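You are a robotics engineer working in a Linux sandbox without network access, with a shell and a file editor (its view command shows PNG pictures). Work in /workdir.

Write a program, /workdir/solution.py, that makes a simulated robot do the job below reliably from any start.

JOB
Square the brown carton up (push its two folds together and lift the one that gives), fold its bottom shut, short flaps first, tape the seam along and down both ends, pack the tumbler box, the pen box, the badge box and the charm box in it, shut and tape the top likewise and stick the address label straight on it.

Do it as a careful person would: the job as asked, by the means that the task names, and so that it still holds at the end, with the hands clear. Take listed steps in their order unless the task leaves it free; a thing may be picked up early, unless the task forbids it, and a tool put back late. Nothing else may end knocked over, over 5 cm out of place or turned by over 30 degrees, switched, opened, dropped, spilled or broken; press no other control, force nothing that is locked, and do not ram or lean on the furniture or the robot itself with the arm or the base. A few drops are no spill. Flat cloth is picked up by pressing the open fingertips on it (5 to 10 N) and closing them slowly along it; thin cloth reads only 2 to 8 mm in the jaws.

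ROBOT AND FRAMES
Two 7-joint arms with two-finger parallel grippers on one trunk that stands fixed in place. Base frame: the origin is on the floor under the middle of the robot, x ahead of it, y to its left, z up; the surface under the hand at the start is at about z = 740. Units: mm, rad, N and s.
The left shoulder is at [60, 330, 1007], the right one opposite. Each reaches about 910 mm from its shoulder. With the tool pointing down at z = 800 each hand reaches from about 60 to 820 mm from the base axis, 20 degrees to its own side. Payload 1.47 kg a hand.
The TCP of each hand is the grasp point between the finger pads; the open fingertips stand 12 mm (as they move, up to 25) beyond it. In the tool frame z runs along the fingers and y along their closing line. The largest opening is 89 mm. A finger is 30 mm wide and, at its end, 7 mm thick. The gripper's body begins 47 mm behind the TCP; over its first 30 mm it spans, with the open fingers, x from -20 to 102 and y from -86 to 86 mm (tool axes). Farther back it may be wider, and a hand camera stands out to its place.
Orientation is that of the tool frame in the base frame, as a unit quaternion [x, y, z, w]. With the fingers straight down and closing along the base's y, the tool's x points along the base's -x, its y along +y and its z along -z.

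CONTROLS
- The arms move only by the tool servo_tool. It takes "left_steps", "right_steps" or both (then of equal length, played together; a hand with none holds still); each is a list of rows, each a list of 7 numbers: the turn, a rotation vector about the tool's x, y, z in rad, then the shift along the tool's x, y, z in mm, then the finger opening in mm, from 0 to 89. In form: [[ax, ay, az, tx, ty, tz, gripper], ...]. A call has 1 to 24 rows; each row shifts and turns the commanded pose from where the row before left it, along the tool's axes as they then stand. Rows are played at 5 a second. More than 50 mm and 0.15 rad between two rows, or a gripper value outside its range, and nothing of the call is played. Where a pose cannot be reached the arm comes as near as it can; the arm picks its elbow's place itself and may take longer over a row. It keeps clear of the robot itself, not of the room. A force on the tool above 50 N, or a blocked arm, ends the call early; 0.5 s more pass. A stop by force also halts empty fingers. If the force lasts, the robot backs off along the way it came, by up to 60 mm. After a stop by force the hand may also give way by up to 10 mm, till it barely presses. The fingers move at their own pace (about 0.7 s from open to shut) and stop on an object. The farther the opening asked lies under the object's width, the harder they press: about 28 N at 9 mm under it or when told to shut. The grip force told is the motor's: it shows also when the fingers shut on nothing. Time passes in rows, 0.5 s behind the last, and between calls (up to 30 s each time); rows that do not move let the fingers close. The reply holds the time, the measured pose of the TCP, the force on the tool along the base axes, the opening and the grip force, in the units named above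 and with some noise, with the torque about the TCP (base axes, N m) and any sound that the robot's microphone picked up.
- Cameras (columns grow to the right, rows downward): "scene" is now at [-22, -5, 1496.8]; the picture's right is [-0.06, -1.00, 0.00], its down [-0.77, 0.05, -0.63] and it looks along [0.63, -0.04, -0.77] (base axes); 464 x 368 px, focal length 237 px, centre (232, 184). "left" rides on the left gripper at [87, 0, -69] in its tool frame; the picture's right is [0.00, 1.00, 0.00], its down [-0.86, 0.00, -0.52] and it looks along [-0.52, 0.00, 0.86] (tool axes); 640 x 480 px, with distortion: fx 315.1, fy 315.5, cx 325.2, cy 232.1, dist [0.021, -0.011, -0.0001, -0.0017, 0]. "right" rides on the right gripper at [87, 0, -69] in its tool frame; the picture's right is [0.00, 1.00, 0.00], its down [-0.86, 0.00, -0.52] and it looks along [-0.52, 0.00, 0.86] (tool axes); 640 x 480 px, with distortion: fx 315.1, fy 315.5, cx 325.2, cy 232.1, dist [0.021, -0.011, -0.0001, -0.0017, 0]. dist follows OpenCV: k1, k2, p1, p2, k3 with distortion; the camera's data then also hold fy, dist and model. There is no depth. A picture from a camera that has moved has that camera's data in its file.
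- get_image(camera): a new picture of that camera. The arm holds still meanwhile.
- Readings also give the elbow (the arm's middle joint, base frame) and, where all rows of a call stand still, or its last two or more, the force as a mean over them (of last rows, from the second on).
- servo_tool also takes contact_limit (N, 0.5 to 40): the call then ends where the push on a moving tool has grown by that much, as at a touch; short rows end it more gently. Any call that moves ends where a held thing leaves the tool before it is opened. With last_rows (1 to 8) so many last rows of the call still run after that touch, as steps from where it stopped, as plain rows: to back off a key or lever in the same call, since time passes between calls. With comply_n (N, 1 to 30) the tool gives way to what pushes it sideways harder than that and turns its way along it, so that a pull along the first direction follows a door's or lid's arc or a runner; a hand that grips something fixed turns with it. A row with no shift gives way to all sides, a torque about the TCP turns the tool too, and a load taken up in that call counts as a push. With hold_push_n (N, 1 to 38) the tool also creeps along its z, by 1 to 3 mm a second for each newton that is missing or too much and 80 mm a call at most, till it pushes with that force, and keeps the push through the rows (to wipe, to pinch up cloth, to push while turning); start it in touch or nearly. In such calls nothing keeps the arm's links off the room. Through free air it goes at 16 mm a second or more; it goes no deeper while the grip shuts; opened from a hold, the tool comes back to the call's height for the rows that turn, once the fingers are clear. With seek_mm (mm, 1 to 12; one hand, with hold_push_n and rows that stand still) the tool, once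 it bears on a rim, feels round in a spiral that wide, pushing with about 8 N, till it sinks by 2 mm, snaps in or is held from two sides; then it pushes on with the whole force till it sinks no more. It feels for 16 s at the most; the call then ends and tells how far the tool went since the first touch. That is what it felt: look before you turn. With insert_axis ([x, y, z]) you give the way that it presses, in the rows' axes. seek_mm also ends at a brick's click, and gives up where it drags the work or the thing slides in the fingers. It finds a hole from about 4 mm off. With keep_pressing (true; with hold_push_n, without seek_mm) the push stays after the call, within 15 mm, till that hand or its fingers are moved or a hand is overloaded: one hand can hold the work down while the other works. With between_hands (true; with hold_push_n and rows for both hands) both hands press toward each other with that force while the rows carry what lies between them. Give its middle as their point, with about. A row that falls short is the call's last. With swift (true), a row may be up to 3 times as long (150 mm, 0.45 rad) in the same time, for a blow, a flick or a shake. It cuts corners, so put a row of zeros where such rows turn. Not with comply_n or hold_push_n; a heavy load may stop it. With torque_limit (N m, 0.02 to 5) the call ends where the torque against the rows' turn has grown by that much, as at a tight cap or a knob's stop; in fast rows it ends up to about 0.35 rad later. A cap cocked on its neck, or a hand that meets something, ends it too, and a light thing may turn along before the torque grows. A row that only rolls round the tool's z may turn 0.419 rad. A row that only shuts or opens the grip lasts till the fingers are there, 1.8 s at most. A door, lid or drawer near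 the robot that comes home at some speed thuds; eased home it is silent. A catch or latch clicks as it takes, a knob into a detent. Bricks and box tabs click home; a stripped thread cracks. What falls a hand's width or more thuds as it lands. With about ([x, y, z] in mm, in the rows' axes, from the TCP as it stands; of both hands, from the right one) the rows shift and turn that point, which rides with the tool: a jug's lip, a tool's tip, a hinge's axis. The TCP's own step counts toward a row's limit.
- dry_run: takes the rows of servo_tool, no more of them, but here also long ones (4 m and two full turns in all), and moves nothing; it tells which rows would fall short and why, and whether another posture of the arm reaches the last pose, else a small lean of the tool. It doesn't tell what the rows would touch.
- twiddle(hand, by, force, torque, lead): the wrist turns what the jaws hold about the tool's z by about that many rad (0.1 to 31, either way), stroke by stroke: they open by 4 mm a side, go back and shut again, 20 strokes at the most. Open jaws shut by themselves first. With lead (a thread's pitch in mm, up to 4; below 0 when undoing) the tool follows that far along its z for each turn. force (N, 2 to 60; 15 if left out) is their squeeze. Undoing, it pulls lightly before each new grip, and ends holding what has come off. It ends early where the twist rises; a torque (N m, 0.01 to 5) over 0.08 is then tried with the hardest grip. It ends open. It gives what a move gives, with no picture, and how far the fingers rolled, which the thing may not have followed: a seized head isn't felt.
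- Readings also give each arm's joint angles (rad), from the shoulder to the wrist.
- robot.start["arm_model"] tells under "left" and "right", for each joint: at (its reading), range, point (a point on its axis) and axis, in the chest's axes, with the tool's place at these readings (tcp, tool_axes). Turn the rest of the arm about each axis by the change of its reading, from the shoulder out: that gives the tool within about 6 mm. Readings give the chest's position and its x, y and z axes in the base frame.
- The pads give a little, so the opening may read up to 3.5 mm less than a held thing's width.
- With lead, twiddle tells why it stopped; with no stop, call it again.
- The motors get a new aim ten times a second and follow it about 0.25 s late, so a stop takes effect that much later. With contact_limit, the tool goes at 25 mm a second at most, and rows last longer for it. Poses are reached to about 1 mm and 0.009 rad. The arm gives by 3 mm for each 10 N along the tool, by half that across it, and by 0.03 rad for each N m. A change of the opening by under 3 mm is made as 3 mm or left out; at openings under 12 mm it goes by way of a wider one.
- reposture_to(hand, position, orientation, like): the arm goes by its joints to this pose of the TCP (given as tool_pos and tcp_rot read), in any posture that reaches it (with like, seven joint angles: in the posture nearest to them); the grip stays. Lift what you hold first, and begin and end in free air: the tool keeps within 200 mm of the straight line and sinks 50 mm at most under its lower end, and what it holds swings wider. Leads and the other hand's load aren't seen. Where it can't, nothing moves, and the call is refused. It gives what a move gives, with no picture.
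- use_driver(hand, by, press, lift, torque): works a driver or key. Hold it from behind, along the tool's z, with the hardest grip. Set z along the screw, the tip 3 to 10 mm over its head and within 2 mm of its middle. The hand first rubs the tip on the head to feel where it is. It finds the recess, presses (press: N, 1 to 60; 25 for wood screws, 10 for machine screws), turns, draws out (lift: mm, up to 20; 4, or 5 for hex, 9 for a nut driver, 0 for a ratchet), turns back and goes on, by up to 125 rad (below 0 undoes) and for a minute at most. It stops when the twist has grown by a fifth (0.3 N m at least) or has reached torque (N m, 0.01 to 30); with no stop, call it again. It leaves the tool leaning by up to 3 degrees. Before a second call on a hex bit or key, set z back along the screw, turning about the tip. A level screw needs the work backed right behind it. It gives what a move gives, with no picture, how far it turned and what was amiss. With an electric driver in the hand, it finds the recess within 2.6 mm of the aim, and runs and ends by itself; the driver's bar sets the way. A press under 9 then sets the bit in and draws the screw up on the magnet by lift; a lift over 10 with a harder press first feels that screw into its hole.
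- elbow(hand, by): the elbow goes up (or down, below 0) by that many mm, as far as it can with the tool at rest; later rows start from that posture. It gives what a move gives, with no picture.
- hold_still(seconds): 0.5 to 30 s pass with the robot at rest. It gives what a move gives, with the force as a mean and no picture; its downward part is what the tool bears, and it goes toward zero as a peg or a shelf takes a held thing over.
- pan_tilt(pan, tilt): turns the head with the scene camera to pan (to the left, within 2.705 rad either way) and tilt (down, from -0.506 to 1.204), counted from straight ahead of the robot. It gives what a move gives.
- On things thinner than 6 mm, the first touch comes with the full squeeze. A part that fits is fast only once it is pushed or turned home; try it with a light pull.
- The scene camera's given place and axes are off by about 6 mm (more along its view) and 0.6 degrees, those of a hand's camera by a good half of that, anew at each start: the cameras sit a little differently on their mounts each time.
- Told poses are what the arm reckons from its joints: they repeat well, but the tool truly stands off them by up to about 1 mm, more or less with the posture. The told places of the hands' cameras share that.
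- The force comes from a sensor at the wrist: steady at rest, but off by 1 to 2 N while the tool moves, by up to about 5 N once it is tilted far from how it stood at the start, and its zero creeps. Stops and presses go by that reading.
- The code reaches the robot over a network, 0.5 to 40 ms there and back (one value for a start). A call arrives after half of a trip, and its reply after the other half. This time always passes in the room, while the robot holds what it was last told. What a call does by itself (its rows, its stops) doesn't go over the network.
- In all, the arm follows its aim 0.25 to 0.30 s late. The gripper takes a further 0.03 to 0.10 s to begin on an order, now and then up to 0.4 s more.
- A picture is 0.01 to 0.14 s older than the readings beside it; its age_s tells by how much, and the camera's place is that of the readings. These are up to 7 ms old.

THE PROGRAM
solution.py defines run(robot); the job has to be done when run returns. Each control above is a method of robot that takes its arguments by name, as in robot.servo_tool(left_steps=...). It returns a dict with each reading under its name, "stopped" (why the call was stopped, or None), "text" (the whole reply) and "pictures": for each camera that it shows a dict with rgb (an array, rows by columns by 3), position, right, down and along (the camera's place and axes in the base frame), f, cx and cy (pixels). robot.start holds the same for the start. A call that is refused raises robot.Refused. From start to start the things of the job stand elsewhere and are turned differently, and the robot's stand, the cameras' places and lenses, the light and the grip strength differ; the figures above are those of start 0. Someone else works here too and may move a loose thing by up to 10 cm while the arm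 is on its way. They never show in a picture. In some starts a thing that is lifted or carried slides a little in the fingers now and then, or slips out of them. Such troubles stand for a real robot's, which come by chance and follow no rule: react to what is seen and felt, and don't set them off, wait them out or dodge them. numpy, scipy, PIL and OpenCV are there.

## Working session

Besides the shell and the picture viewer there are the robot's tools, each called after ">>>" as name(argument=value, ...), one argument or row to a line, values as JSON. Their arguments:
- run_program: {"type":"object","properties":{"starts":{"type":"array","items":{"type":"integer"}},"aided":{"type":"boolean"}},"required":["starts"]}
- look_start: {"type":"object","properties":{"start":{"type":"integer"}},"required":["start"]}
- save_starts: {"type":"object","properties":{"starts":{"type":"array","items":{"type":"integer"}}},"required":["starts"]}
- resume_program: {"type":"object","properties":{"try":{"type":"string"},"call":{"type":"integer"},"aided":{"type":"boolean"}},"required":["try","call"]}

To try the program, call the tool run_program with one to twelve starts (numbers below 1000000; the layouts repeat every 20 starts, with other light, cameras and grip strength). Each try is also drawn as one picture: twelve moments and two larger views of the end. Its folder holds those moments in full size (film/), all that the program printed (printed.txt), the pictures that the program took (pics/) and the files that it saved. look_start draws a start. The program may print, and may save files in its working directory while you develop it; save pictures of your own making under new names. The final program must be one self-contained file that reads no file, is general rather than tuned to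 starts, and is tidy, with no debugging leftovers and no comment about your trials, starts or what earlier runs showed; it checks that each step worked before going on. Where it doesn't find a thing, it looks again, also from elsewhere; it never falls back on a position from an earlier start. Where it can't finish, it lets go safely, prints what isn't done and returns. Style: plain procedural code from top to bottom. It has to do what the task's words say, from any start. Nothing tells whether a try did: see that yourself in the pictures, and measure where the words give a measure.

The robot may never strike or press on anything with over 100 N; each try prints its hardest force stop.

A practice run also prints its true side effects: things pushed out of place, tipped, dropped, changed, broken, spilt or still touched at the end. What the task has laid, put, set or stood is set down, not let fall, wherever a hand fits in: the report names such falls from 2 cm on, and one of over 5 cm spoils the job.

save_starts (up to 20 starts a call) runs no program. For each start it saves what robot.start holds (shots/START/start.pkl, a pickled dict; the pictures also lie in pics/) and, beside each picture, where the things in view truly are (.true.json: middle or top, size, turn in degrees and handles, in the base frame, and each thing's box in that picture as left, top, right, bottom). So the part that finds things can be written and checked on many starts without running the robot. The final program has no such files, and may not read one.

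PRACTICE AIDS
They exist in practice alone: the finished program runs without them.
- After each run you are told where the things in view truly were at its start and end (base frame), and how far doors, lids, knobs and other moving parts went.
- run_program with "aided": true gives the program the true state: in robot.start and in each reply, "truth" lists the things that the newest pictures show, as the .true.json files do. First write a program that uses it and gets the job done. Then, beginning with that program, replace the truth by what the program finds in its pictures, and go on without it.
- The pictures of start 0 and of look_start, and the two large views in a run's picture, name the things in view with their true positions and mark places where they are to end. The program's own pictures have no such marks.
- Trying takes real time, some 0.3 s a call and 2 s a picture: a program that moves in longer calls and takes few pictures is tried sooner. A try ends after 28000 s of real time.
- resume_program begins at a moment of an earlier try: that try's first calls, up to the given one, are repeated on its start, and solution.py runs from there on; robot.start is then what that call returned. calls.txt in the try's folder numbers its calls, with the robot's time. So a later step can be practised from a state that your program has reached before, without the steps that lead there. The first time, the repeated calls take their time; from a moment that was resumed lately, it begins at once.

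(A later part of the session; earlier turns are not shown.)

View /workdir/tmp/a.png

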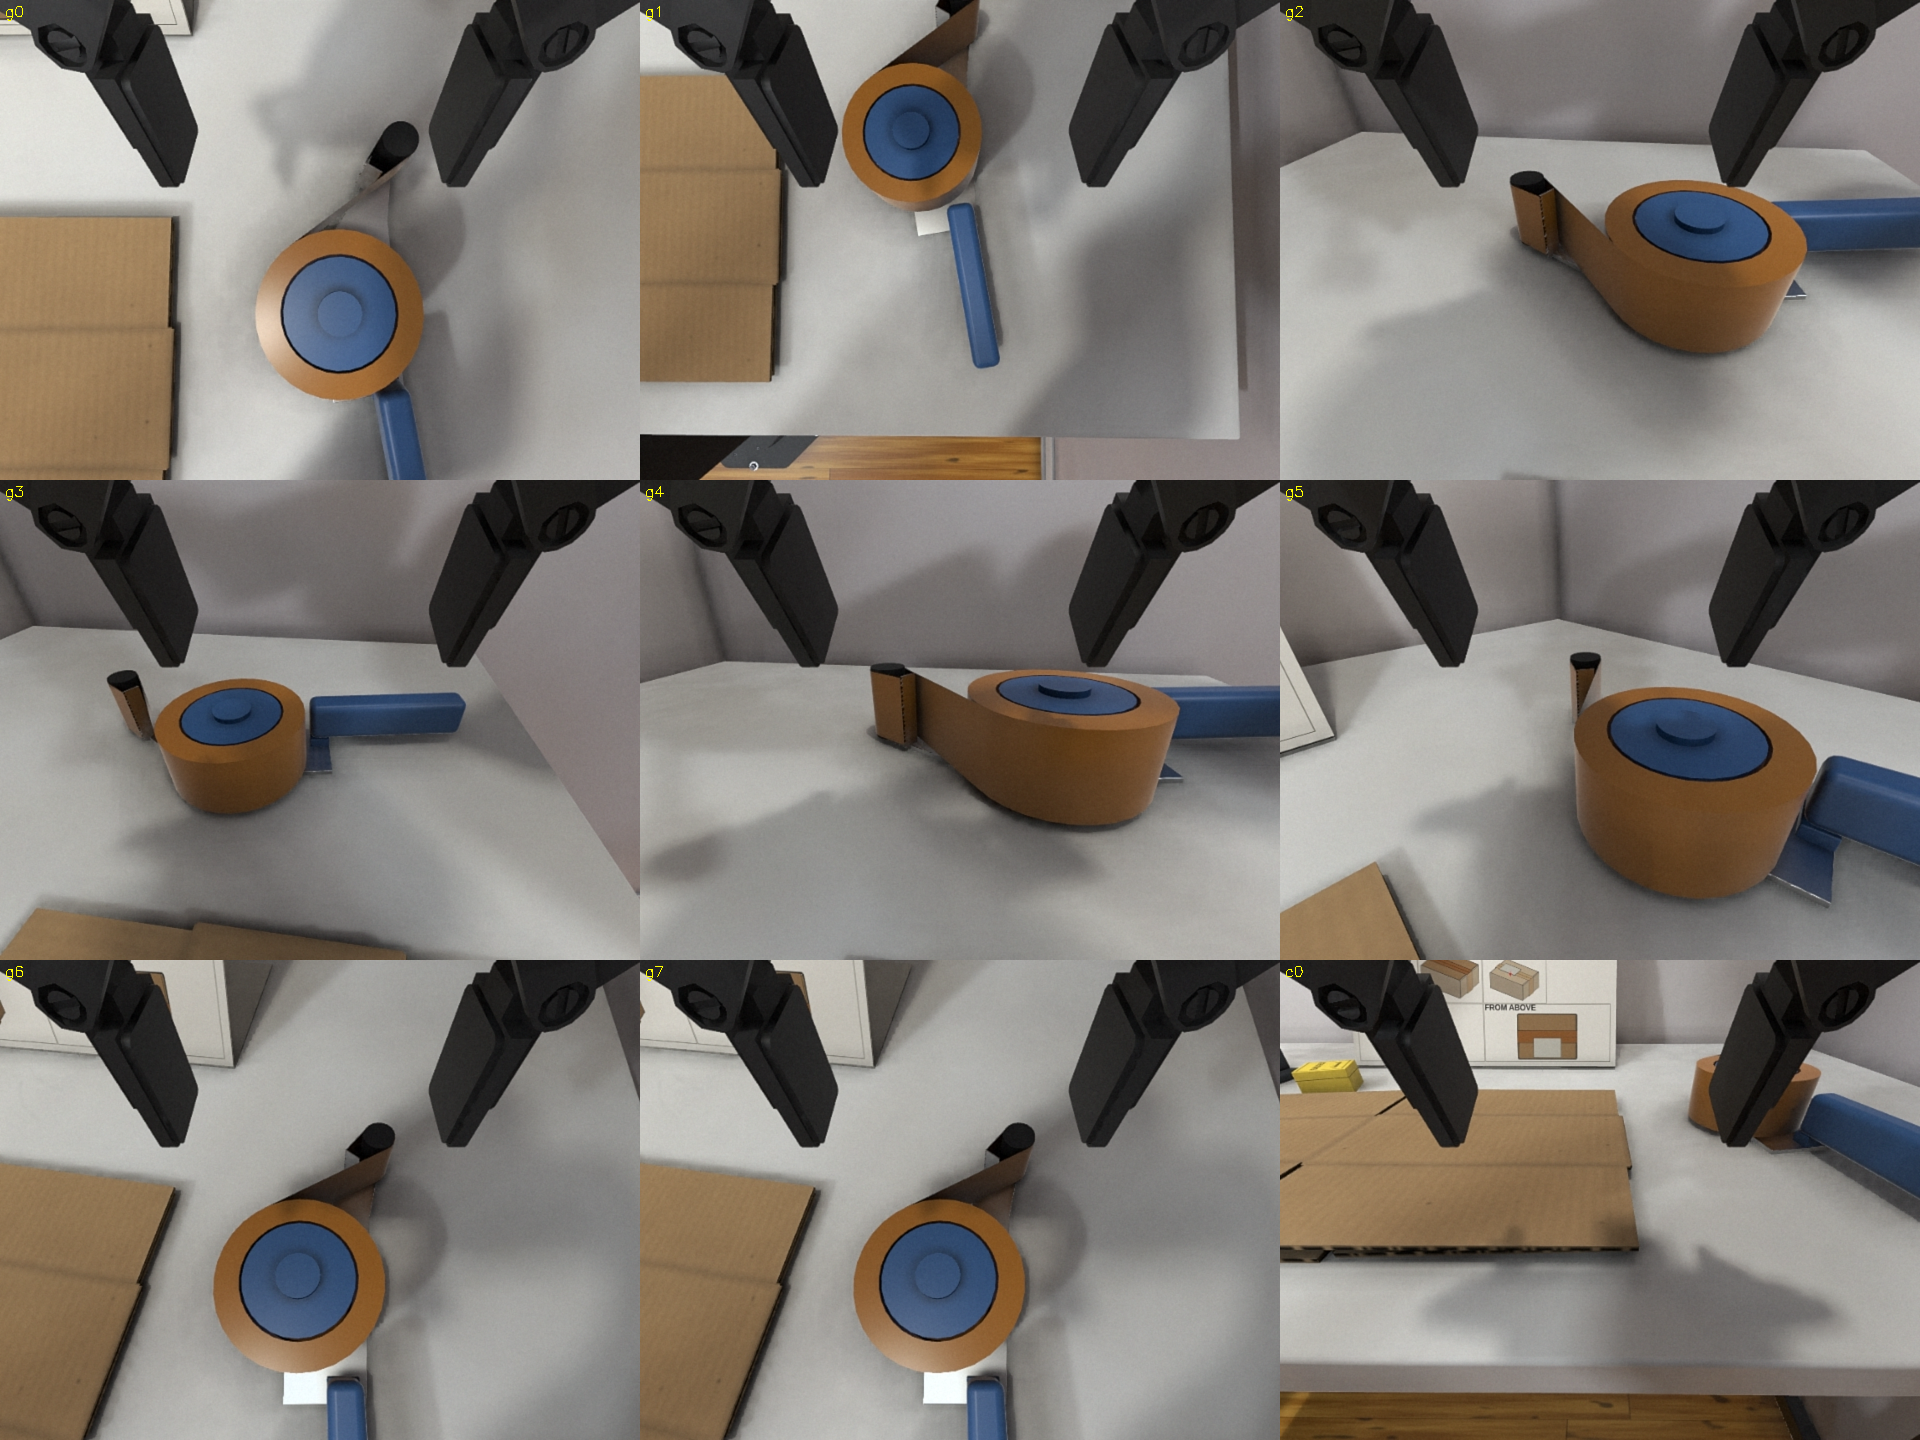

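```bash
cd /workdir/dev; cat > geo.py <<'E'
import numpy as np, cv2, json
def load(p):
    c=json.load(open(p[:-4]+'.json')); c['rgb']=cv2.imread(p)[...,::-1].copy(); return c
def cam(c):
    R=np.column_stack([c['right'],c['down'],c['along']]); K=np.array([[c['f'],0,c['cx']],[0,c.get('fy',c['f']),c['cy']],[0,0,1.]]); return R,np.array(c['position'],float),K,np.array(c.get('dist',[0]*5),float)
def proj(c,P):
    R,t,K,d=cam(c); P=np.asarray(P,float).reshape(-1,3); q=(P-t)@R
    return cv2.projectPoints(q,np.zeros(3),np.zeros(3),K,d)[0].reshape(-1,2)
def ray(c,uv):
    R,t,K,d=cam(c); n=cv2.undistortPoints(np.asarray(uv,float).reshape(-1,1,2),K,d).reshape(-1,2)
    v=np.c_[n,np.ones(len(n))]@R.T; return t,v/np.linalg.norm(v,axis=1)[:,None]
def onz(c,uv,z):
    t,v=ray(c,uv); return t+v*((z-t[2])/v[:,2])[:,None]
def tri(obs):
    A=np.zeros((3,3));b=np.zeros(3)
    for c,uv in obs:
        t,v=ray(c,uv);v=v[0];M=np.eye(3)-np.outer(v,v);A+=M;b+=M@t
    return np.linalg.solve(A,b)
def ortho(c,o,u,v,nu,nv,s):
    """image[j,i] = point o + u*i*s + v*j*s"""
    I,J=np.meshgrid(np.arange(nu),np.arange(nv))
    P=np.asarray(o,float)+I[...,None]*s*np.asarray(u,float)+J[...,None]*s*np.asarray(v,float)
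    uv=proj(c,P).reshape(nv,nu,2).astype(np.float32)
    return cv2.remap(c['rgb'],uv[...,0],uv[...,1],cv2.INTER_CUBIC)
E
python3 - <<'E'
import sys; sys.path.insert(0,'/workdir/dev')
from geo import *
d='/workdir/runs/005_start0/pics/'
g0=load(d+'002_right.png');g1=load(d+'005_right.png');g2=load(d+'007_right.png');g4=load(d+'012_right.png');g5b=load(d+'017_right.png')
ims=[]
for c,box in [(g0,(200,280,330,400)),(g5b,(220,240,350,360)),(g2,(330,210,460,330)),(g4,(320,190,450,310))]:
    a=c['rgb'][box[1]:box[3],box[0]:box[2]]
    a=np.clip((a/255.)**0.6*255,0,255).astype(np.uint8)
    ims.append(cv2.resize(a,None,fx=6,fy=6,interpolation=cv2.INTER_CUBIC)[::-1,::-1])
cv2.imwrite('/workdir/tmp/a.png',np.vstack([np.hstack(ims[:2]),np.hstack(ims[2:])])[...,::-1])
E
```

```text
(no output)
```

View /workdir/tmp/a.png

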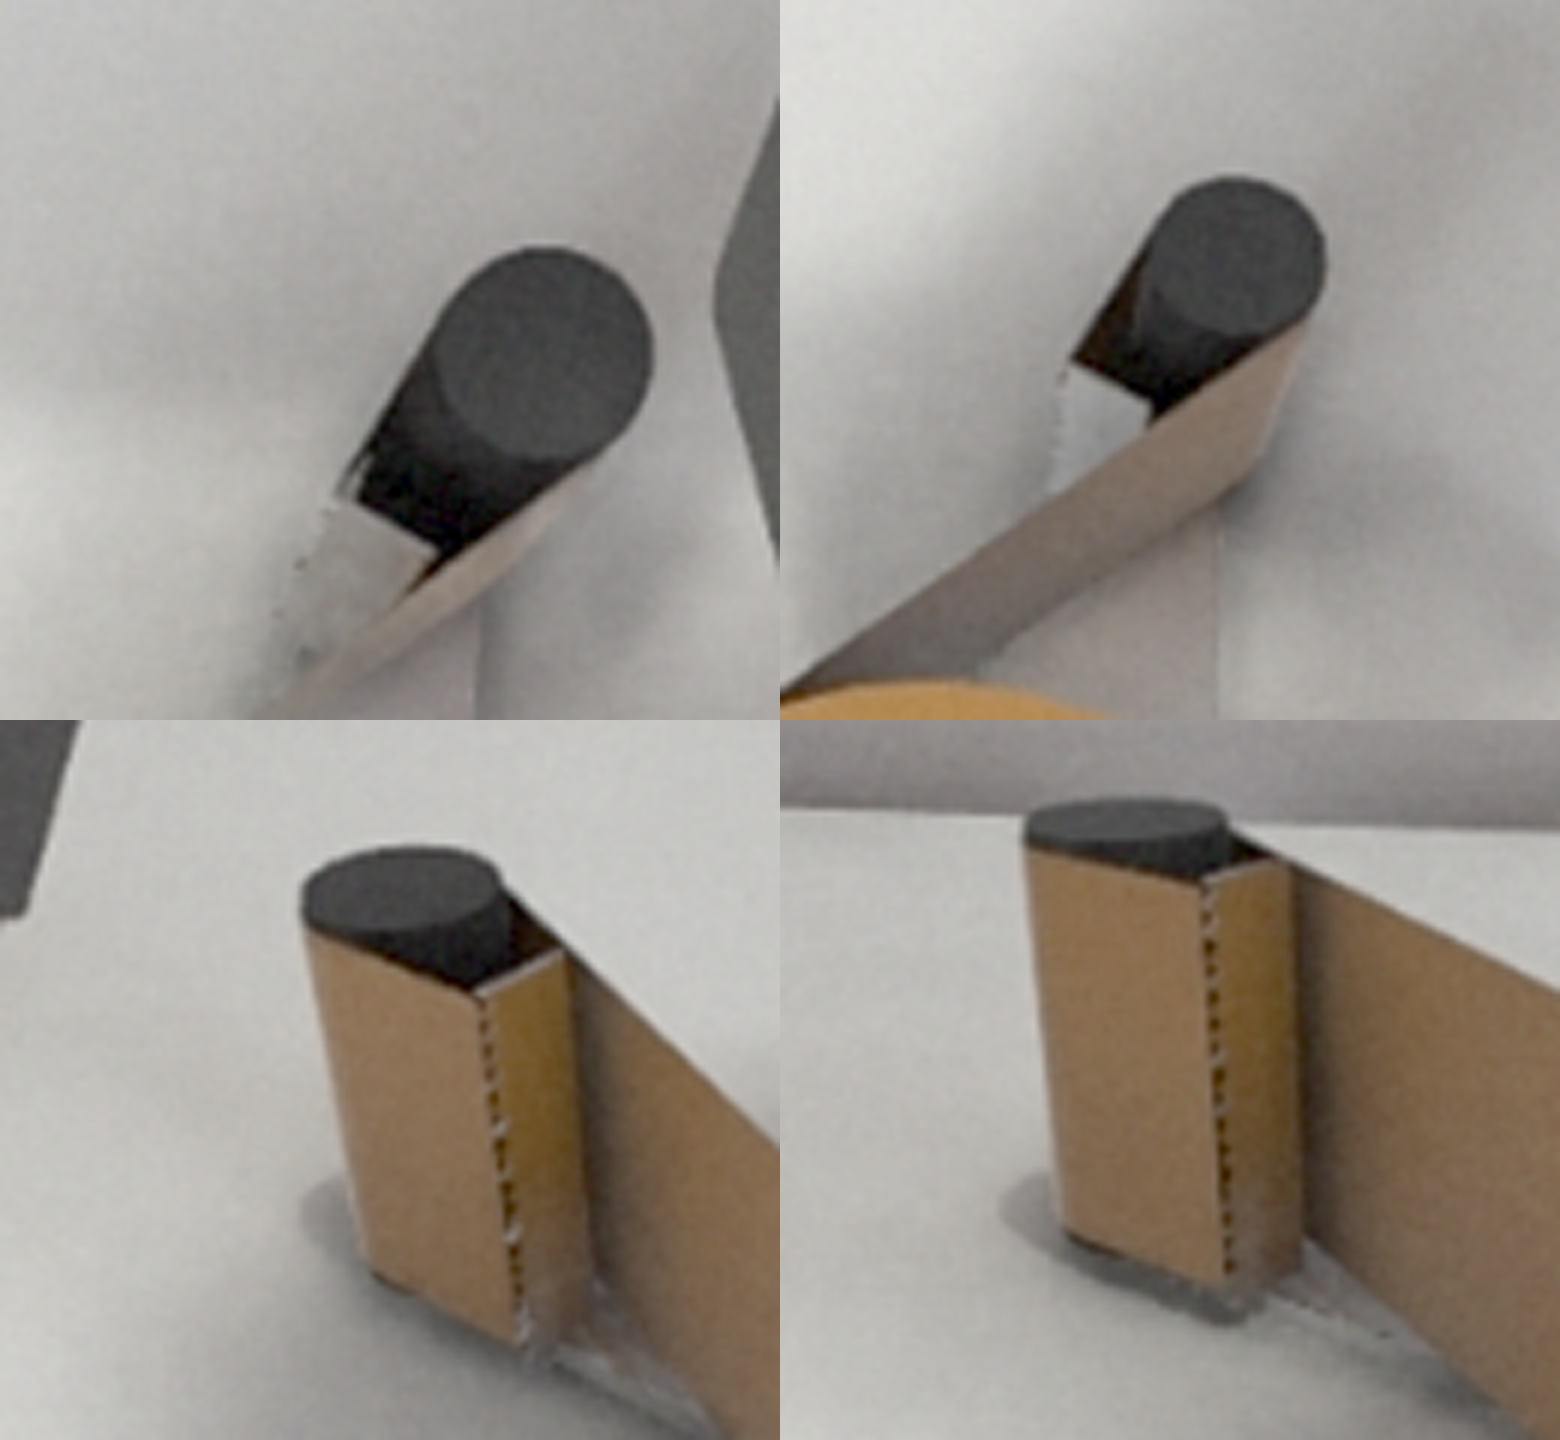

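```bash
cd /workdir/dev; python3 - <<'E'
import sys; sys.path.insert(0,'/workdir/dev')
from geo import *
np.set_printoptions(precision=1,suppress=True)
d='/workdir/runs/005_start0/pics/'
g0=load(d+'002_right.png');g1=load(d+'005_right.png');g2=load(d+'007_right.png');g4=load(d+'012_right.png');g5b=load(d+'017_right.png');g3=load(d+'010_right.png')
boxes=[(200,280,330,400),(220,240,350,360),(330,210,460,330),(320,190,450,310)]
cs=[g0,g5b,g2,g4]
def px(k,x,y):
    x-=780*(k%2); y-=720*(k//2); b=boxes[k]
    return cs[k],(b[2]-(x+.5)/6-.5,b[3]-(y+.5)/6-.5)
print('roller top',tri([px(0,543,352),px(1,1233,256),px(2,402,890),px(3,1125,822)]))
print('blade tip top',tri([px(0,345,490),px(1,1072,362),px(2,475,995),px(3,1203,882)]))
print('blade root top',tri([px(0,437,549),px(1,1150,407),px(2,560,948),px(3,1283,857)]))
print('blade tip bot',tri([px(2,520,1340),px(3,1228,1280)]))
def f(c,x,y): return c,(639-x,479-y)
print('hub',tri([f(g0,340,312),f(g1,910-640,130),f(g2,1702-1280,214),f(g4,1065-640,687-480)]))
ims=[]
for c,z in [(g0,795),(g1,795),(g1,785),(g1,743)]:
    a=ortho(c,[660,-490,z],[0,-1,0],[-1,0,0],400,720,0.5).copy()
    for x in range(320,660,20):
        cv2.line(a,(0,(660-x)*2),(400,(660-x)*2),(255,0,0) if x%100==0 else (90,90,90),1); cv2.putText(a,str(x),(0,(660-x)*2),0,.4,(255,0,0))
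    for y in range(-680,-490,20):
        cv2.line(a,((-490-y)*2,0),((-490-y)*2,720),(255,0,0) if y%100==0 else (90,90,90),1); cv2.putText(a,str(-y),((-490-y)*2,10),0,.4,(255,0,0))
    ims.append(a)
cv2.imwrite('/workdir/tmp/a.png',np.hstack(ims)[...,::-1])
E
```

```text
roller top [ 621.7 -615.1  796.5]
blade tip top [ 607.  -593.7  795. ]
blade root top [ 600.2 -603.6  795.8]
blade tip bot [ 606.6 -593.6  748.2]
hub [ 509.1 -575.2  797.6]
```

View /workdir/tmp/a.png

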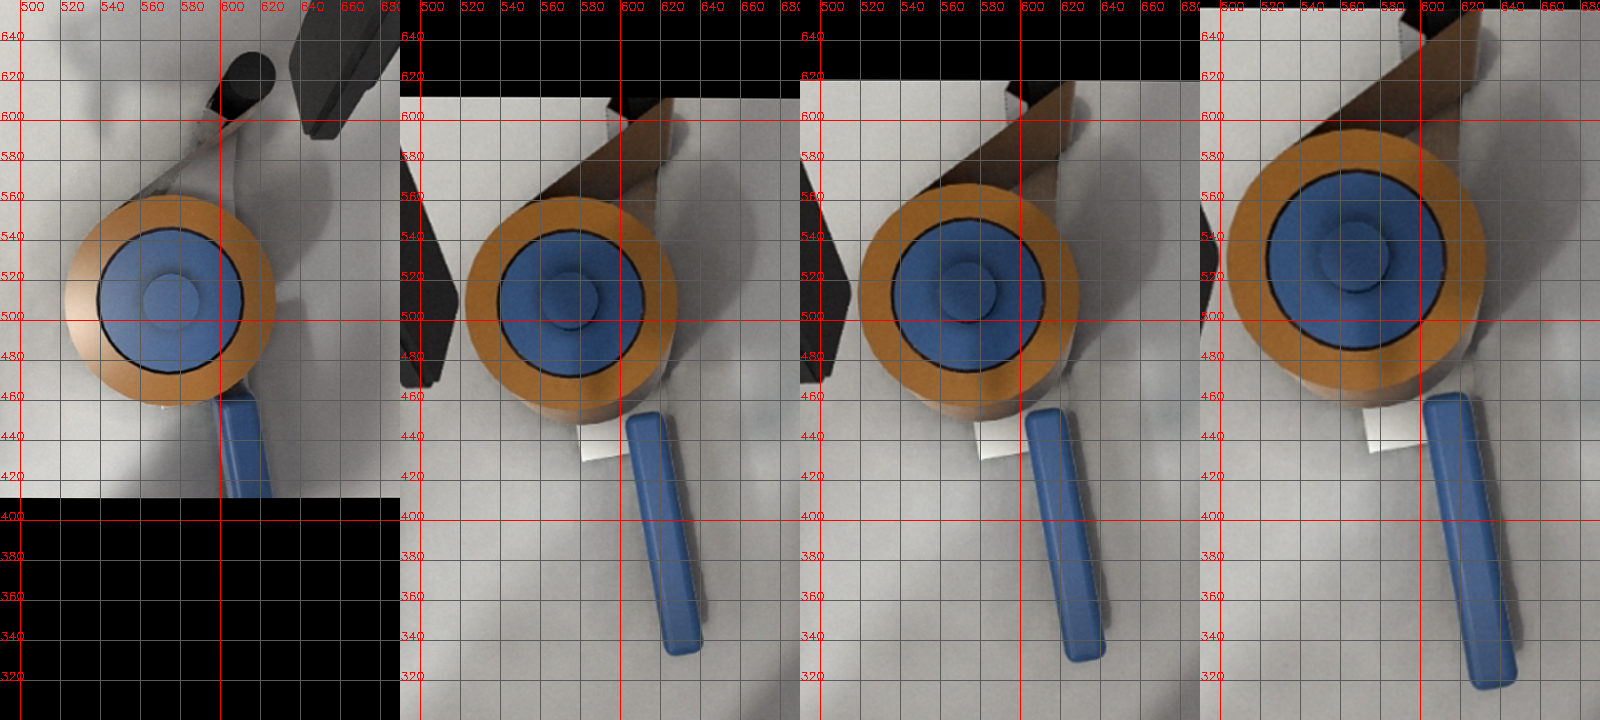

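```bash
cd /workdir/dev && cat > lib.py <<'E'
import numpy as np, cv2, json, pickle
from scipy.spatial.transform import Rotation as Rot
np.set_printoptions(precision=1, suppress=True, linewidth=200)
S = {}
HANDS = ('left', 'right')
X, Y, Z = np.eye(3)
def unit(v):
    v = np.asarray(v, float); return v / np.linalg.norm(v)
def turn(axis, deg):
    return Rot.from_rotvec(unit(axis) * np.radians(deg)).as_matrix()
def frame(z, x):
    z = unit(z); x = np.asarray(x, float); x = unit(x - z * (x @ z))
    return np.column_stack([x, np.cross(z, x), z])
def note(r):
    S.setdefault('r', {}).update(r)
    if 'truth' in r:
        for t in r['truth']: S.setdefault('T', {})[t['name'].replace('brown carton ', '')] = dict(t, at=S['r'].get('clock'))
    return r
def begin(robot):
    S['robot'] = robot; note(robot.start)
    if 'left_tool_pos' not in robot.start: note(robot.hold_still(seconds=0.5))
    for h in HANDS: S['g' + h] = 89 if S['r'][h + '_width'] > 87 else (0 if S['r'][h + '_finger_force'] > 5 or S['r'][h + '_width'] < 2 else S['r'][h + '_width'])
def pose(h):
    r = S['r']
    return np.array(r[h + '_tool_pos'], float), Rot.from_quat(r[h + '_tcp_rot']).as_matrix()
def force(h): return np.array(S['r'][h + '_contact_force'], float)
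def state(tag=''):
    r = S['r']
    print('[%s] t=%.1f' % (tag, r['clock']), ' | '.join('%s %s F%s w%.0f' % (h[0], pose(h)[0], force(h), r[h + '_width']) for h in HANDS), r.get('stopped') or '')
def go(left=None, right=None, step=45, ang=0.14, tag=None, **kw):
    """left/right: a waypoint (p, R[, g]) or a list of them."""
    paths = {h: (w if isinstance(w, list) else [w]) for h, w in (('left', left), ('right', right)) if w is not None}
    cur = {h: pose(h) for h in paths}; dense = {h: [] for h in paths}
    for i in range(len(next(iter(paths.values())))):
        n = 1; tgt = {}
        for h, w in paths.items():
            p = cur[h][0] if w[i][0] is None else np.asarray(w[i][0], float); R = cur[h][1] if w[i][1] is None else w[i][1]
            if len(w[i]) > 2 and w[i][2] is not None: S['g' + h] = w[i][2]
            rv = Rot.from_matrix(cur[h][1].T @ R).as_rotvec(); tgt[h] = (p, R, rv)
            n = max(n, int(np.ceil(np.linalg.norm(p - cur[h][0]) / step)), int(np.ceil(np.linalg.norm(rv) / ang)))
        for h in paths:
            p, R, rv = tgt[h]
            for k in range(1, n + 1):
                dense[h].append((cur[h][0] + (p - cur[h][0]) * k / n, cur[h][1] @ Rot.from_rotvec(rv * k / n).as_matrix(), S['g' + h]))
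            cur[h] = (p, R)
    N = len(next(iter(dense.values()))); prev = {h: pose(h) for h in paths}
    for i in range(0, N, 24):
        args = {}
        for h in paths:
            p0, R0 = prev[h]; rows = []
            for p, R, g in dense[h][i:i + 24]:
                rows.append([float(v) for v in (*Rot.from_matrix(R0.T @ R).as_rotvec(), *(R0.T @ (p - p0)), g)]); p0, R0 = p, R
            args[h + '_steps'] = rows; prev[h] = (p0, R0)
        r = note(S['robot'].servo_tool(**args, **kw))
        if r['stopped']: break
    for h in paths:
        e = pose(h)[0] - cur[h][0]; a = np.degrees(Rot.from_matrix(pose(h)[1].T @ cur[h][1]).magnitude())
        if (np.linalg.norm(e) > 4 or a > 2) and not kw.get('contact_limit'):
            print('   short', h, e, round(a, 1), S['r'][h + '_joint angles'], r['text'].split('head pan')[-1][20:300].strip())
    if tag is not None or r['stopped']: state(tag or '')
    return r
CAM_AT = np.array([87, 0, -69.])
CAM_AXES = np.column_stack([[0, 1, 0], [-0.8554, 0, -0.518], [-0.518, 0, 0.8554]])
def cam_pose(target, dist, along, up):
    a = unit(along); d = np.asarray(up, float); d = unit(d - a * (d @ a))
    u, _, vt = np.linalg.svd(np.column_stack([np.cross(d, a), d, a]) @ CAM_AXES.T); R = u @ vt
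    return np.asarray(target, float) - a * dist - R @ CAM_AT, R
def snap(cam, name=None):
    r = note(S['robot'].get_image(camera=cam)); c = r['pictures'][cam]
    if name:
        cv2.imwrite(name + '.png', c['rgb'][..., ::-1])
        json.dump({k: v for k, v in c.items() if k != 'rgb'}, open(name + '.json', 'w'))
    return c
def truth(tag=''):
    T = S.get('T', {}); now = S['r'].get('clock'); c = T.get('brown carton', {})
    print('   T', tag, c.get('centre'), c.get('yaw'), c.get('tilt'), '' if c.get('at') == now else '(old)', ' '.join('%s=%.0f' % (''.join(w[0] if w != 'back' else 'k' for w in n.split()), t['now']) for n, t in sorted(T.items()) if 'now' in t and t['at'] == now))
E
cat > e3.py <<'E'
def run(robot):
    begin(robot)
    RL = frame(-Z, Y); RR = frame(-Z, -Y)
    print([ (k,v) for k,v in S['r'].items() if 'allow' in k])
    go(left=([440, 0, 950], RL, 60), right=([440, -490, 950], RR, 60), tag='over')
    print(S['r']['text'])
    snap('left', 'l0'); snap('right', 'r0'); truth()
    go(left=([440, -15, 785], RL, 60), right=([440, -480, 785], RR, 60), tag='low')
    r = go(right=([440, -480, 745], RR, 60), step=4, contact_limit=4, tag='touch'); print(r['text'])
    zt = pose('right')[0][2]
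    go(right=(pose('right')[0] - 3 * Z, RR), tag='press')
    for i in range(3):
        note(robot.servo_tool(right_steps=[[0, 0, 0, 0, 0, 0, 60]] * 2)); state('zero')
    go(left=([440, -15, zt + 2], RL), right=([440, -480, zt + 2], RR), tag='up')
    go(left=([440, -24, zt + 2], RL), right=([440, -463, zt + 2], RR), step=3, tag='in'); snap('right', 'r1'); truth()
    go(right=([440, -445, zt + 2], RR), step=2, contact_limit=8, tag='touch'); snap('right', 'r2'); truth()
    p0 = pose('right')[0]
    for th in (4, 8, 12, 18, 25, 35):
        t = np.radians(th)
        go(right=(p0 + [0, 170 * (1 - np.cos(t)) + 2, 170 * np.sin(t)], RR), step=5, tag='lift%d' % th); snap('scene'); truth()
    snap('right', 'r3'); snap('left', 'l3'); snap('scene', 's3')
E
cat lib.py e3.py > ../solution.py
```

```text
(no output)
```

>>> run_program(
  starts=[0],
  aided=true,
)

```text
start 0: the program crashed; ended at 3 s after 2 calls; force stops 0; side effects: none; picture: runs/006_start0/film.png
truly, at the start (base frame, mm): brown carton middle [440.0, -160.0, 742.0], turned -90.0 degrees; tumbler box middle [538.0, 242.0, 768.0], turned -148.0 degrees; brown carton inside top [395.0, -160.0, 828.0], turned -90.0 degrees; pen box middle [388.0, 87.0, 752.0], turned -77.0 degrees; badge box middle [618.0, -77.0, 755.0], turned 21.0 degrees; charm box middle [511.0, 8.0, 752.0], turned 122.0 degrees; address label middle [650.0, 75.0, 830.0], turned -90.0 degrees; brown carton back bottom flap middle [346.0, -330.0, 752.0], turned to 0.0 degrees (shut 90.0, open 0.0); brown carton back wall middle [440.0, -330.0, 752.0], turned to 178.0 degrees (shut 90.0, open 0.0); brown carton front bottom flap middle [346.0, -160.0, 742.0], turned to 0.0 degrees (shut 90.0, open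 0.0); brown carton left bottom flap middle [350.0, -125.0, 749.0], turned to 0.0 degrees (shut 90.0, open 0.0); brown carton left wall middle [440.0, -125.0, 749.0], turned to 2.0 degrees (shut 90.0, open 0.0); brown carton back top flap middle [534.0, -330.0, 752.0], turned to 0.0 degrees (shut 90.0, open 0.0); brown carton front top flap middle [534.0, -160.0, 742.0], turned to 0.0 degrees (shut 90.0, open 0.0); brown carton left top flap middle [530.0, -125.0, 749.0], turned to 0.0 degrees (shut 90.0, open 0.0); label block middle [650.0, 75.0, 785.0], turned -90.0 degrees
truly, at the end (base frame, mm): brown carton middle [440.0, -160.0, 742.0], turned -90.0 degrees; tumbler box middle [538.0, 242.0, 768.0], turned -148.0 degrees; brown carton inside top [395.0, -160.0, 828.0], turned -90.0 degrees; pen box middle [388.0, 87.0, 752.0], turned -77.0 degrees; badge box middle [618.0, -77.0, 755.0], turned 21.0 degrees; charm box middle [511.0, 8.0, 752.0], turned 122.0 degrees; address label middle [650.0, 75.0, 830.0], turned -90.0 degrees; brown carton right wall middle [440.0, -365.0, 745.0], turned to 2.0 degrees (shut 90.0, open 0.0); brown carton back wall middle [440.0, -330.0, 752.0], turned to 178.0 degrees (shut 90.0, open 0.0); brown carton right bottom flap middle [350.0, -365.0, 745.0], turned to -0.0 degrees (shut 90.0, open 0.0); brown carton back bottom flap middle [346.0, -330.0, 752.0], turned to 0.0 degrees (shut 90.0, open 0.0); brown carton right top flap middle [530.0, -365.0, 745.0], turned to -0.0 degrees (shut 90.0, open 0.0); brown carton back top flap middle [534.0, -330.0, 752.0], turned to 0.0 degrees (shut 90.0, open 0.0); brown carton left wall middle [440.0, -125.0, 749.0], turned to 2.0 degrees (shut 90.0, open 0.0); brown carton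 left bottom flap middle [350.0, -125.0, 749.0], turned to 0.0 degrees (shut 90.0, open 0.0); blue tape gun middle [474.0, -591.0, 769.0], turned 10.0 degrees
truly, parts that move: brown carton back bottom flap turns from 90 (shut) to 0 (open) degrees: 0 at the start, 0 to 0 on the way, 0 at the end; brown carton back wall turns from 90 (shut) to 0 (open) degrees: 178 at the start, 178 to 178 on the way, 178 at the end; brown carton front bottom flap turns from 90 (shut) to 0 (open) degrees: 0 at the start, 0 to 0 on the way, 0 at the end; brown carton left bottom flap turns from 90 (shut) to 0 (open) degrees: 0 at the start, 0 to 0 on the way, 0 at the end; brown carton left wall turns from 90 (shut) to 0 (open) degrees: 2 at the start, 2 to 2 on the way, 2 at the end; brown carton back top flap turns from 90 (shut) to 0 (open) degrees: 0 at the start, 0 to 0 on the way, 0 at the end; brown carton front top flap turns from 90 (shut) to 0 (open) degrees: 0 at the start, 0 to 0 on the way, 0 at the end; brown carton left top flap turns from 90 (shut) to 0 (open) degrees: 0 at the start, 0 to 0 on the way, 0 at the end
8]
left_tcp_rot: [0.498, 0.867, 0.0, 0.0]
left_contact_force: [-0.4, -0.1, 0.0]
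left_torque: [0.02, -0.06, 0.0]
left_width: 59.9
left_finger_force: 0.0
left_joint angles: [2.356, -0.552, -1.415, 1.965, -0.564, 1.316, -3.06]
left_elbow: [200.1, 397.2, 1261.1]
right_tool_pos: [421.1, -396.1, 989.0]
right_tcp_rot: [-0.468, 0.884, -0.001, -0.002]
right_contact_force: [-0.1, 0.0, 0.0]
right_torque: [-0.01, -0.01, 0.0]
right_width: 59.9
right_finger_force: 0.1
right_joint angles: [2.206, -2.016, -0.499, 2.15, -1.403, 2.691, -3.063]
right_elbow: [249.1, -543.9, 922.1]
right hand out of reach, approached as far as the arm can: row 8 (row 8: joint 2, 7 at its end (1 is at the shoulder); short by 14.0 mm and 0.07 rad)
left joints allow a turn about the tool's z of: [0.349, -6.283]
right joints allow a turn about the tool's z of: [6.283, 0.0]
chest position: [-0.1, -0.1, 1006.9]
chest axes: [[1.0, 0.0, 0.0], [0.0, 1.0, 0.0], [0.0, 0.0, 1.0]]
head pan, tilt: [-0.063, 0.883]
Traceback (most recent call last):
  File "solution.py", line 83, in run
    snap('left', 'l0'); snap('right', 'r0'); truth()
    ~~~~^^^^^^^^^^^^^^
  File "solution.py", line 72, in snap
    json.dump({k: v for k, v in c.items() if k != 'rgb'}, open(name + '.json', 'w'))
    ~~~~~~~~~^^^^^^^^^^^^^^^^^^^^^^^^^^^^^^^^^^^^^^^^^^^^^^^^^^^^^^^^^^^^^^^^^^^^^^^
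TypeError: Object of type ndarray is not JSON serializable
```

```bash
cd /workdir/dev && cat > kin.py <<'E'
def arm_fk(h, q):
    """Tool place, tool axes, and each joint's point and axis, in the base frame."""
    m = S['model'][h]; R = np.eye(3); t = S['chest'].copy(); pts = []; axes = []
    for a, p, d in zip(m['axis'], m['point'], np.asarray(q) - m['at']):
        pts.append(R @ p + t); axes.append(R @ a)
        K = np.array([[0, -a[2], a[1]], [a[2], 0, -a[0]], [-a[1], a[0], 0]])
        Q = np.eye(3) + np.sin(d) * K + (1 - np.cos(d)) * K @ K
        t = t + R @ (p - Q @ p); R = R @ Q
    return R @ m['tcp'] + t, R @ m['tool_axes'], np.array(pts), np.array(axes)
def arm_ik(h, p, R, q, rest=None, its=60):
    """Joint angles for a pose, found from q, drawn toward rest; with the error that is left."""
    lim = S['model'][h]['range']; q = np.array(q, float)
    for i in range(its):
        p0, R0, pts, axes = arm_fk(h, q)
        e = np.r_[(p - p0) / 300, Rot.from_matrix(R @ R0.T).as_rotvec()]
        if np.linalg.norm(e) < 1e-3 and (rest is None or i > its // 2): break
        J = np.vstack([np.cross(axes, p0 - pts).T / 300, axes.T])
        Ji = J.T @ np.linalg.inv(J @ J.T + 2e-3 * np.eye(6)); d = Ji @ e
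        if rest is not None and i <= its // 2: d += (np.eye(7) - Ji @ J) @ (rest - q) * 0.3
        q = np.clip(q + d * min(1, 0.4 / max(1e-9, np.abs(d).max())), lim[:, 0], lim[:, 1])
    return q, np.linalg.norm(e) * 300
def load_model(start):
    S['chest'] = np.array(start['chest position'], float); S['model'] = {}
    for h, m in start['arm_model'].items():
        m = {k: np.array(v, float) for k, v in m.items()}
        m['axis'] /= np.linalg.norm(m['axis'], axis=1)[:, None]
        u, _, vt = np.linalg.svd(m['tool_axes'].T); m['tool_axes'] = u @ vt
        S['model'][h] = m
E
cat > k1.py <<'E'
exec(open('/workdir/dev/lib.py').read()); exec(open('/workdir/dev/kin.py').read())
np.set_printoptions(precision=2)
st=pickle.load(open('/workdir/shots/0/start.pkl','rb')); load_model(st)
if __name__=='__main__':
  for h in HANDS:
    p,R,pts,ax=arm_fk(h,np.zeros(7)); print(h,p);print(R);print(pts);print(ax)
  print(arm_fk('right',[2.206, -2.016, -0.499, 2.15, -1.403, 2.691, -3.063])[:2])
  for s in range(20):
    d=pickle.load(open(f'/workdir/shots/{s}/start.pkl','rb')); print(s,np.array(d['left_joint angles']),np.array(d['right_joint angles']))
E
python3 k1.py
```

```text
left [ -41.13  329.88 1889.05]
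[[-1.  0.  0.]
 [-0. -1. -0.]
 [ 0. -0.  1.]]
[[  59.9   329.9  1006.9 ]
 [  59.9   329.9  1006.9 ]
 [  59.91  329.94 1299.85]
 [ 112.4   329.9  1299.87]
 [  34.89  329.93 1642.31]
 [  34.89  329.93 1642.31]
 [ -41.15  329.9  1739.25]]
[[ 0.  0. -1.]
 [-0.  1.  0.]
 [-0. -0. -1.]
 [ 0.  1. -0.]
 [ 0. -0. -1.]
 [-0.  1. -0.]
 [-0.  0. -1.]]
right [ -41.02 -330.19 1889.13]
[[-1.  0. -0.]
 [-0. -1. -0.]
 [-0. -0.  1.]]
[[  59.9  -330.1  1006.9 ]
 [  59.9  -330.1  1006.9 ]
 [  59.88 -330.12 1299.86]
 [ 112.4  -330.14 1299.88]
 [  34.95 -330.14 1642.34]
 [  34.95 -330.14 1642.34]
 [ -41.03 -330.16 1739.33]]
[[ 0.  0.  1.]
 [ 0.  1.  0.]
 [-0. -0.  1.]
 [-0.  1.  0.]
 [ 0. -0.  1.]
 [-0.  1.  0.]
 [-0. -0.  1.]]
(array([ 421.05, -396.26,  988.89]), array([[-0.56, -0.83, -0.  ],
       [-0.83,  0.56, -0.  ],
       [ 0.  , -0.  , -1.  ]]))
0 [ 0.88 -0.29 -0.21  2.03 -0.06  1.4  -2.46] [ 1.3  -0.72 -0.76  2.22 -0.47  1.5  -2.42]
1 [-0.27  0.14 -0.39  1.74  0.06  1.27  2.47] [ 1.31 -0.71 -0.74  2.19 -0.46  1.53 -2.42]
2 [ 0.69 -0.2  -0.23  2.12 -0.05  1.21 -2.65] [ 1.39 -0.56 -0.78  2.02 -0.38  1.54 -2.44]
3 [ 0.41  0.11  0.26  1.82 -0.03  1.22 -2.47] [-1.   -0.58  0.67  2.27  0.36  1.36  2.65]
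4 [ 0.7  -0.22 -0.23  2.   -0.05  1.35 -2.66] [ 1.4  -0.55 -0.8   2.05 -0.38  1.49 -2.43]
5 [ 1.11 -0.68 -0.62  2.17 -0.37  1.55 -2.54] [ 1.45 -0.28 -0.87  2.01 -0.22  1.32 -2.48]
6 [ 1.48 -0.65 -0.83  2.05 -0.46  1.56 -2.37] [ 0.83 -0.29 -0.17  1.99 -0.05  1.43 -2.46]
7 [ 0.7  -0.13 -0.21  2.1  -0.03  1.17 -2.63] [ 1.27 -0.15 -0.95  2.05 -0.13  1.18 -2.76]
8 [ 0.77 -0.5  -0.38  2.09 -0.18  1.52 -2.71] [ 0.59 -0.11 -0.08  1.95 -0.01  1.31 -2.62]
9 [ 0.5  -0.05  0.05  1.97  0.    1.22 -2.6 ] [-1.02 -0.61  0.83  2.25  0.45  1.36  2.75]
10 [ 0.67 -0.33 -0.27  2.2  -0.09  1.26 -2.7 ] [ 1.48 -0.44 -0.87  2.05 -0.34  1.4  -2.43]
11 [ 0.68 -0.29 -0.26  2.15 -0.08  1.27 -2.69] [ 1.37 -0.6  -0.78  2.09 -0.41  1.51 -2.43]
12 [ 1.05 -0.33 -0.36  1.97 -0.11  1.48 -2.42] [-1.07 -0.34  0.83  1.96  0.25  1.43  2.84]
13 [ 0.66 -0.24 -0.01  1.92 -0.    1.46 -2.49] [ 1.32 -0.72 -0.71  2.08 -0.45  1.64 -2.43]
14 [-0.49  0.14 -0.21  1.53  0.03  1.48  2.45] [ 1.46 -0.45 -0.85  2.01 -0.34  1.44 -2.44]
15 [ 0.65 -0.37 -0.26  2.07 -0.09  1.43 -2.72] [ 1.06 -0.43 -0.39  2.11 -0.16  1.43 -2.42]
16 [ 0.72 -0.13 -0.21  1.92 -0.03  1.35 -2.62] [ 1.29 -0.77 -0.69  2.1  -0.46  1.66 -2.43]
17 [ 0.77 -0.14 -0.27  2.11 -0.04  1.16 -2.62] [ 1.31 -0.71 -0.75  2.2  -0.47  1.51 -2.42]
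18 [ 0.65 -0.38 -0.27  2.12 -0.1   1.39 -2.72] [ 1.08 -0.39 -0.4   2.09 -0.15  1.42 -2.41]
19 [ 1.2  -0.38 -0.68  2.09 -0.24  1.36 -2.54] [ 1.76 -0.64 -1.23  2.03 -0.61  1.39 -2.41]
```

```bash
cd /workdir/dev && python3 - <<'E'
s=open('lib.py').read()
s=s.replace("json.dump({k: v for k, v in c.items() if k != 'rgb'}","json.dump({k: (v.tolist() if hasattr(v, 'tolist') else v) for k, v in c.items() if k != 'rgb'}")
s=s.replace("    S['robot'] = robot; note(robot.start)\n","    S['robot'] = robot; note(robot.start); load_model(dict({'arm_model': MODEL, 'chest position': [0, 0, 1007]}, **robot.start))\n")
s+=open('kin.py').read()
import pickle
st=pickle.load(open('/workdir/shots/0/start.pkl','rb'))
s+="MODEL = %r\n"%st['arm_model']
s+='''
REST = np.array([0.6, -0.3, -0.4, 2.0, -0.2, 1.3, 0.0])
def joints(h): return np.array(S['r'][h + '_joint angles'])
def best_posture(h, p, R):
    lim = S['model'][h]['range']; best = None
    for q5 in (-0.2, -1.5, 1.5):
        for q7 in (-2, 0, 2):
            q0 = REST.copy(); q0[4] = q5; q0[6] = q7
            q, err = arm_ik(h, np.asarray(p, float), R, q0, q0)
            margin = np.minimum(q - lim[:, 0], lim[:, 1] - q)
            cost = err + np.abs(q - REST)[:6].sum() + 10 * np.maximum(0, 0.4 - margin).sum()
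            if best is None or cost < best[0]: best = (cost, q)
    return best[1]
def reach(h, p, R, tag=None):
    q = best_posture(h, p, R)
    r = note(S['robot'].reposture_to(hand=h, position=[float(v) for v in p], orientation=[float(v) for v in Rot.from_matrix(R).as_quat()], like=[float(v) for v in q]))
    print('   reach', h, np.round(q, 2).tolist(), S['r'][h + '_joint angles'], 't', r['clock'])
    if tag is not None or r['stopped']: state(tag or '')
'''
open('lib.py','w').write(s)
s=open('e3.py').read()
s=s.replace("    print([ (k,v) for k,v in S['r'].items() if 'allow' in k])\n","    reach('left', [440, 0, 1000], RL); reach('right', [440, -490, 1000], RR)\n").replace("    print(S['r']['text'])\n","")
open('e3.py','w').write(s)
E
cat > chk.sh <<'E'
#!/bin/bash
# builds solution.py from lib + given files and checks it for simple slips
cd /workdir/dev; cat "$@" > ../solution.py; python3 -m pyflakes ../solution.py 2>/dev/null | grep -v 'imported but\|never used' ; python3 -m py_compile ../solution.py; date
E
chmod +x chk.sh; ./chk.sh lib.py e3.py; python3 -m pyflakes --version
```

```text
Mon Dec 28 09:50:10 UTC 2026
python3.13: No module named pyflakes
```

>>> run_program(
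  starts=[0],
  aided=true,
)

```text
start 0: the program ran to its end; ended at 33 s after 31 calls; force stops 0; side effects: oc carton right is still touched; oc carton left is still touched; picture: runs/007_start0/film.png
truly, at the start (base frame, mm): brown carton middle [440.0, -160.0, 742.0], turned -90.0 degrees; tumbler box middle [538.0, 242.0, 768.0], turned -148.0 degrees; brown carton inside top [395.0, -160.0, 828.0], turned -90.0 degrees; pen box middle [388.0, 87.0, 752.0], turned -77.0 degrees; badge box middle [618.0, -77.0, 755.0], turned 21.0 degrees; charm box middle [511.0, 8.0, 752.0], turned 122.0 degrees; address label middle [650.0, 75.0, 830.0], turned -90.0 degrees; brown carton back bottom flap middle [346.0, -330.0, 752.0], turned to 0.0 degrees (shut 90.0, open 0.0); brown carton back wall middle [440.0, -330.0, 752.0], turned to 178.0 degrees (shut 90.0, open 0.0); brown carton front bottom flap middle [346.0, -160.0, 742.0], turned to 0.0 degrees (shut 90.0, open 0.0); brown carton left bottom flap middle [350.0, -125.0, 749.0], turned to 0.0 degrees (shut 90.0, open 0.0); brown carton left wall middle [440.0, -125.0, 749.0], turned to 2.0 degrees (shut 90.0, open 0.0); brown carton back top flap middle [534.0, -330.0, 752.0], turned to 0.0 degrees (shut 90.0, open 0.0); brown carton front top flap middle [534.0, -160.0, 742.0], turned to 0.0 degrees (shut 90.0, open 0.0); brown carton left top flap middle [530.0, -125.0, 749.0], turned to 0.0 degrees (shut 90.0, open 0.0); label block middle [650.0, 75.0, 785.0], turned -90.0 degrees
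truly, at the end (base frame, mm): brown carton middle [442.0, -138.0, 771.0], turned -90.0 degrees; tumbler box middle [538.0, 242.0, 768.0], turned -148.0 degrees; brown carton inside top [398.0, -116.0, 855.0], turned -90.0 degrees; pen box middle [388.0, 87.0, 752.0], turned -77.0 degrees; badge box middle [618.0, -77.0, 755.0], turned 21.0 degrees; charm box middle [512.0, 19.0, 752.0], turned 121.0 degrees; address label middle [650.0, 75.0, 830.0], turned -90.0 degrees; brown carton left wall middle [443.0, -102.0, 769.0], turned to 2.1 degrees (shut 90.0, open 0.0); brown carton right wall middle [442.0, -336.0, 824.0], turned to 2.1 degrees (shut 90.0, open 0.0); brown carton left bottom flap middle [353.0, -102.0, 769.0], turned to 0.0 degrees (shut 90.0, open 0.0); brown carton left top flap middle [532.0, -102.0, 769.0], turned to 0.0 degrees (shut 90.0, open 0.0); brown carton right bottom flap middle [352.0, -335.0, 824.0], turned to -0.0 degrees (shut 90.0, open 0.0); brown carton right top flap middle [532.0, -336.0, 824.0], turned to -0.0 degrees (shut 90.0, open 0.0); brown carton back wall middle [442.0, -300.0, 822.0], turned to 177.9 degrees (shut 90.0, open 0.0); brown carton front bottom flap middle [349.0, -137.0, 771.0], turned to 0.0 degrees (shut 90.0, open 0.0); brown carton front top flap middle [536.0, -138.0, 771.0], turned to 0.0 degrees (shut 90.0, open 0.0)
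truly, parts that move: brown carton back bottom flap turns from 90 (shut) to 0 (open) degrees: 0 at the start, 0 to 0 on the way, 0 at the end; brown carton back wall turns from 90 (shut) to 0 (open) degrees: 178 at the start, 177.9 to 178 on the way, 177.9 at the end; brown carton front bottom flap turns from 90 (shut) to 0 (open) degrees: 0 at the start, 0 to 0 on the way, 0 at the end; brown carton left bottom flap turns from 90 (shut) to 0 (open) degrees: 0 at the start, 0 to 0 on the way, 0 at the end; brown carton left wall turns from 90 (shut) to 0 (open) degrees: 2 at the start, 2 to 2.1 on the way, 2.1 at the end; brown carton back top flap turns from 90 (shut) to 0 (open) degrees: 0 at the start, 0 to 0 on the way, 0 at the end; brown carton front top flap turns from 90 (shut) to 0 (open) degrees: 0 at the start, 0 to 0 on the way, 0 at the end; brown carton left top flap turns from 90 (shut) to 0 (open) degrees: 0 at the start, 0 to 0 on the way, 0 at the end
on the tool changed by as much as was asked; the commanded pose now lies on the row's line, as far along as the tool got
[press] t=16.4 l [438.2 -14.4 785.7] F[-0.1 -0.5  0.1] w60 | r [ 441.2 -478.8  760.8] F[-0.9  2.5  7.5] w60 
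[zero] t=17.4 l [438.2 -14.4 785.7] F[-0.2 -0.4  0.2] w60 | r [ 441.2 -478.8  760.8] F[-1.1  2.6  7.5] w60 
[zero] t=18.3 l [438.2 -14.4 785.7] F[-0.2 -0.5  0.1] w60 | r [ 441.2 -478.8  760.8] F[-1.   2.5  7.5] w60 
[zero] t=19.3 l [438.2 -14.4 785.7] F[-0.1 -0.4  0.1] w60 | r [ 441.2 -478.8  760.8] F[-1.1  2.6  7.6] w60 
[up] t=20.2 l [440.4 -15.3 762.7] F[-0.5 -0.3 -0.1] w60 | r [ 439.1 -480.2  761.1] F[0.4 1.3 2.7] w60 
[in] t=21.9 l [439.6 -23.8 763.5] F[ 0.1 -0.1  0. ] w60 | r [ 440.  -463.4  761.9] F[-0.3 -0.5 -0.1] w60 
   T  [440.0, -159.0, 742.0] -90.0 0  ktf=0 kw=178 lbf=0 ltf=0 lw=2 rbf=-0 rtf=-0 rw=2
[touch] t=23.9 l [440.8 -19.2 763. ] F[-0.4  1.   0.3] w60 | r [ 439.7 -458.9  762.1] F[-0.4 -0.7 -0.1] w60 stopped in row 7 (right hand): the force on the tool changed by as much as was asked; the commanded pose now lies on the row's line, as far along as the tool got
   T  [441.0, -154.0, 742.0] -90.0 0  ktf=0 kw=178 lbf=0 ltf=0 lw=2 rbf=-0 rtf=-0 rw=2
[lift4] t=25.1 l [441.1 -18.4 763.1] F[0.  2.5 0.5] w60 | r [ 440.1 -457.9  774.5] F[-0.5 -3.  -0.5] w60 
   T  [441.0, -153.0, 745.0] -90.0 2  kw=178 fbf=0 lbf=0 ltf=0 lw=2 rbf=-0 rtf=-0 rw=2
[lift8] t=26.3 l [441.1 -17.1 763. ] F[-1.2  4.6  2.4] w60 | r [ 440.2 -456.1  786.3] F[-0.1 -3.9 -0.3] w60 
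   T  [441.0, -152.0, 749.0] -90.0 3  kw=178 fbf=0 lbf=0 ltf=0 lw=2 rbf=-0 rtf=-0 rw=2
[lift12] t=27.4 l [441.2 -16.5 763. ] F[-0.5  5.4  1.3] w60 | r [ 439.6 -454.1  797.5] F[ 0.1 -6.3 -0.1] w60 
   T  [441.0, -151.0, 752.0] -90.0 5  kw=178 fbf=0 lbf=0 ltf=0 lw=2 rbf=-0 rtf=-0 rw=2
[lift18] t=28.8 l [441.3 -14.9 762.8] F[-0.9  8.1  2.6] w60 | r [ 439.6 -450.5  815.4] F[  0.2 -10.3   0.9] w60 
   T  [441.0, -149.0, 757.0] -90.0 7  kw=178 fbf=0 lbf=0 ltf=0 lw=2 rbf=-0 rtf=-0 rw=2
[lift25] t=30.4 l [441.8 -11.6 762.9] F[-1.7 12.5  4.9] w60 | r [ 440.3 -444.1  835.2] F[  0.2 -16.5   2.5] w60 
   T  [442.0, -145.0, 763.0] -90.0 10  kw=178 fbf=0 ftf=0 lbf=0 ltf=0 lw=2 rbf=-0 rtf=-0 rw=2
   short right [ 1.1 -5.9  3.4] 0.4 [0.232, -0.105, -0.492, 2.471, -0.079, 0.761, 1.375] 83]
[lift35] t=32.4 l [442.8  -6.  762.5] F[-2.4 21.4  8.1] w60 | r [ 440.8 -432.1  863. ] F[  0.7 -27.7   6.6] w60 
   T  [442.0, -138.0, 771.0] -90.0 14  kw=178 fbf=0 ftf=0 lbf=0 ltf=0 lw=2 rbf=-0 rtf=-0 rw=2
```

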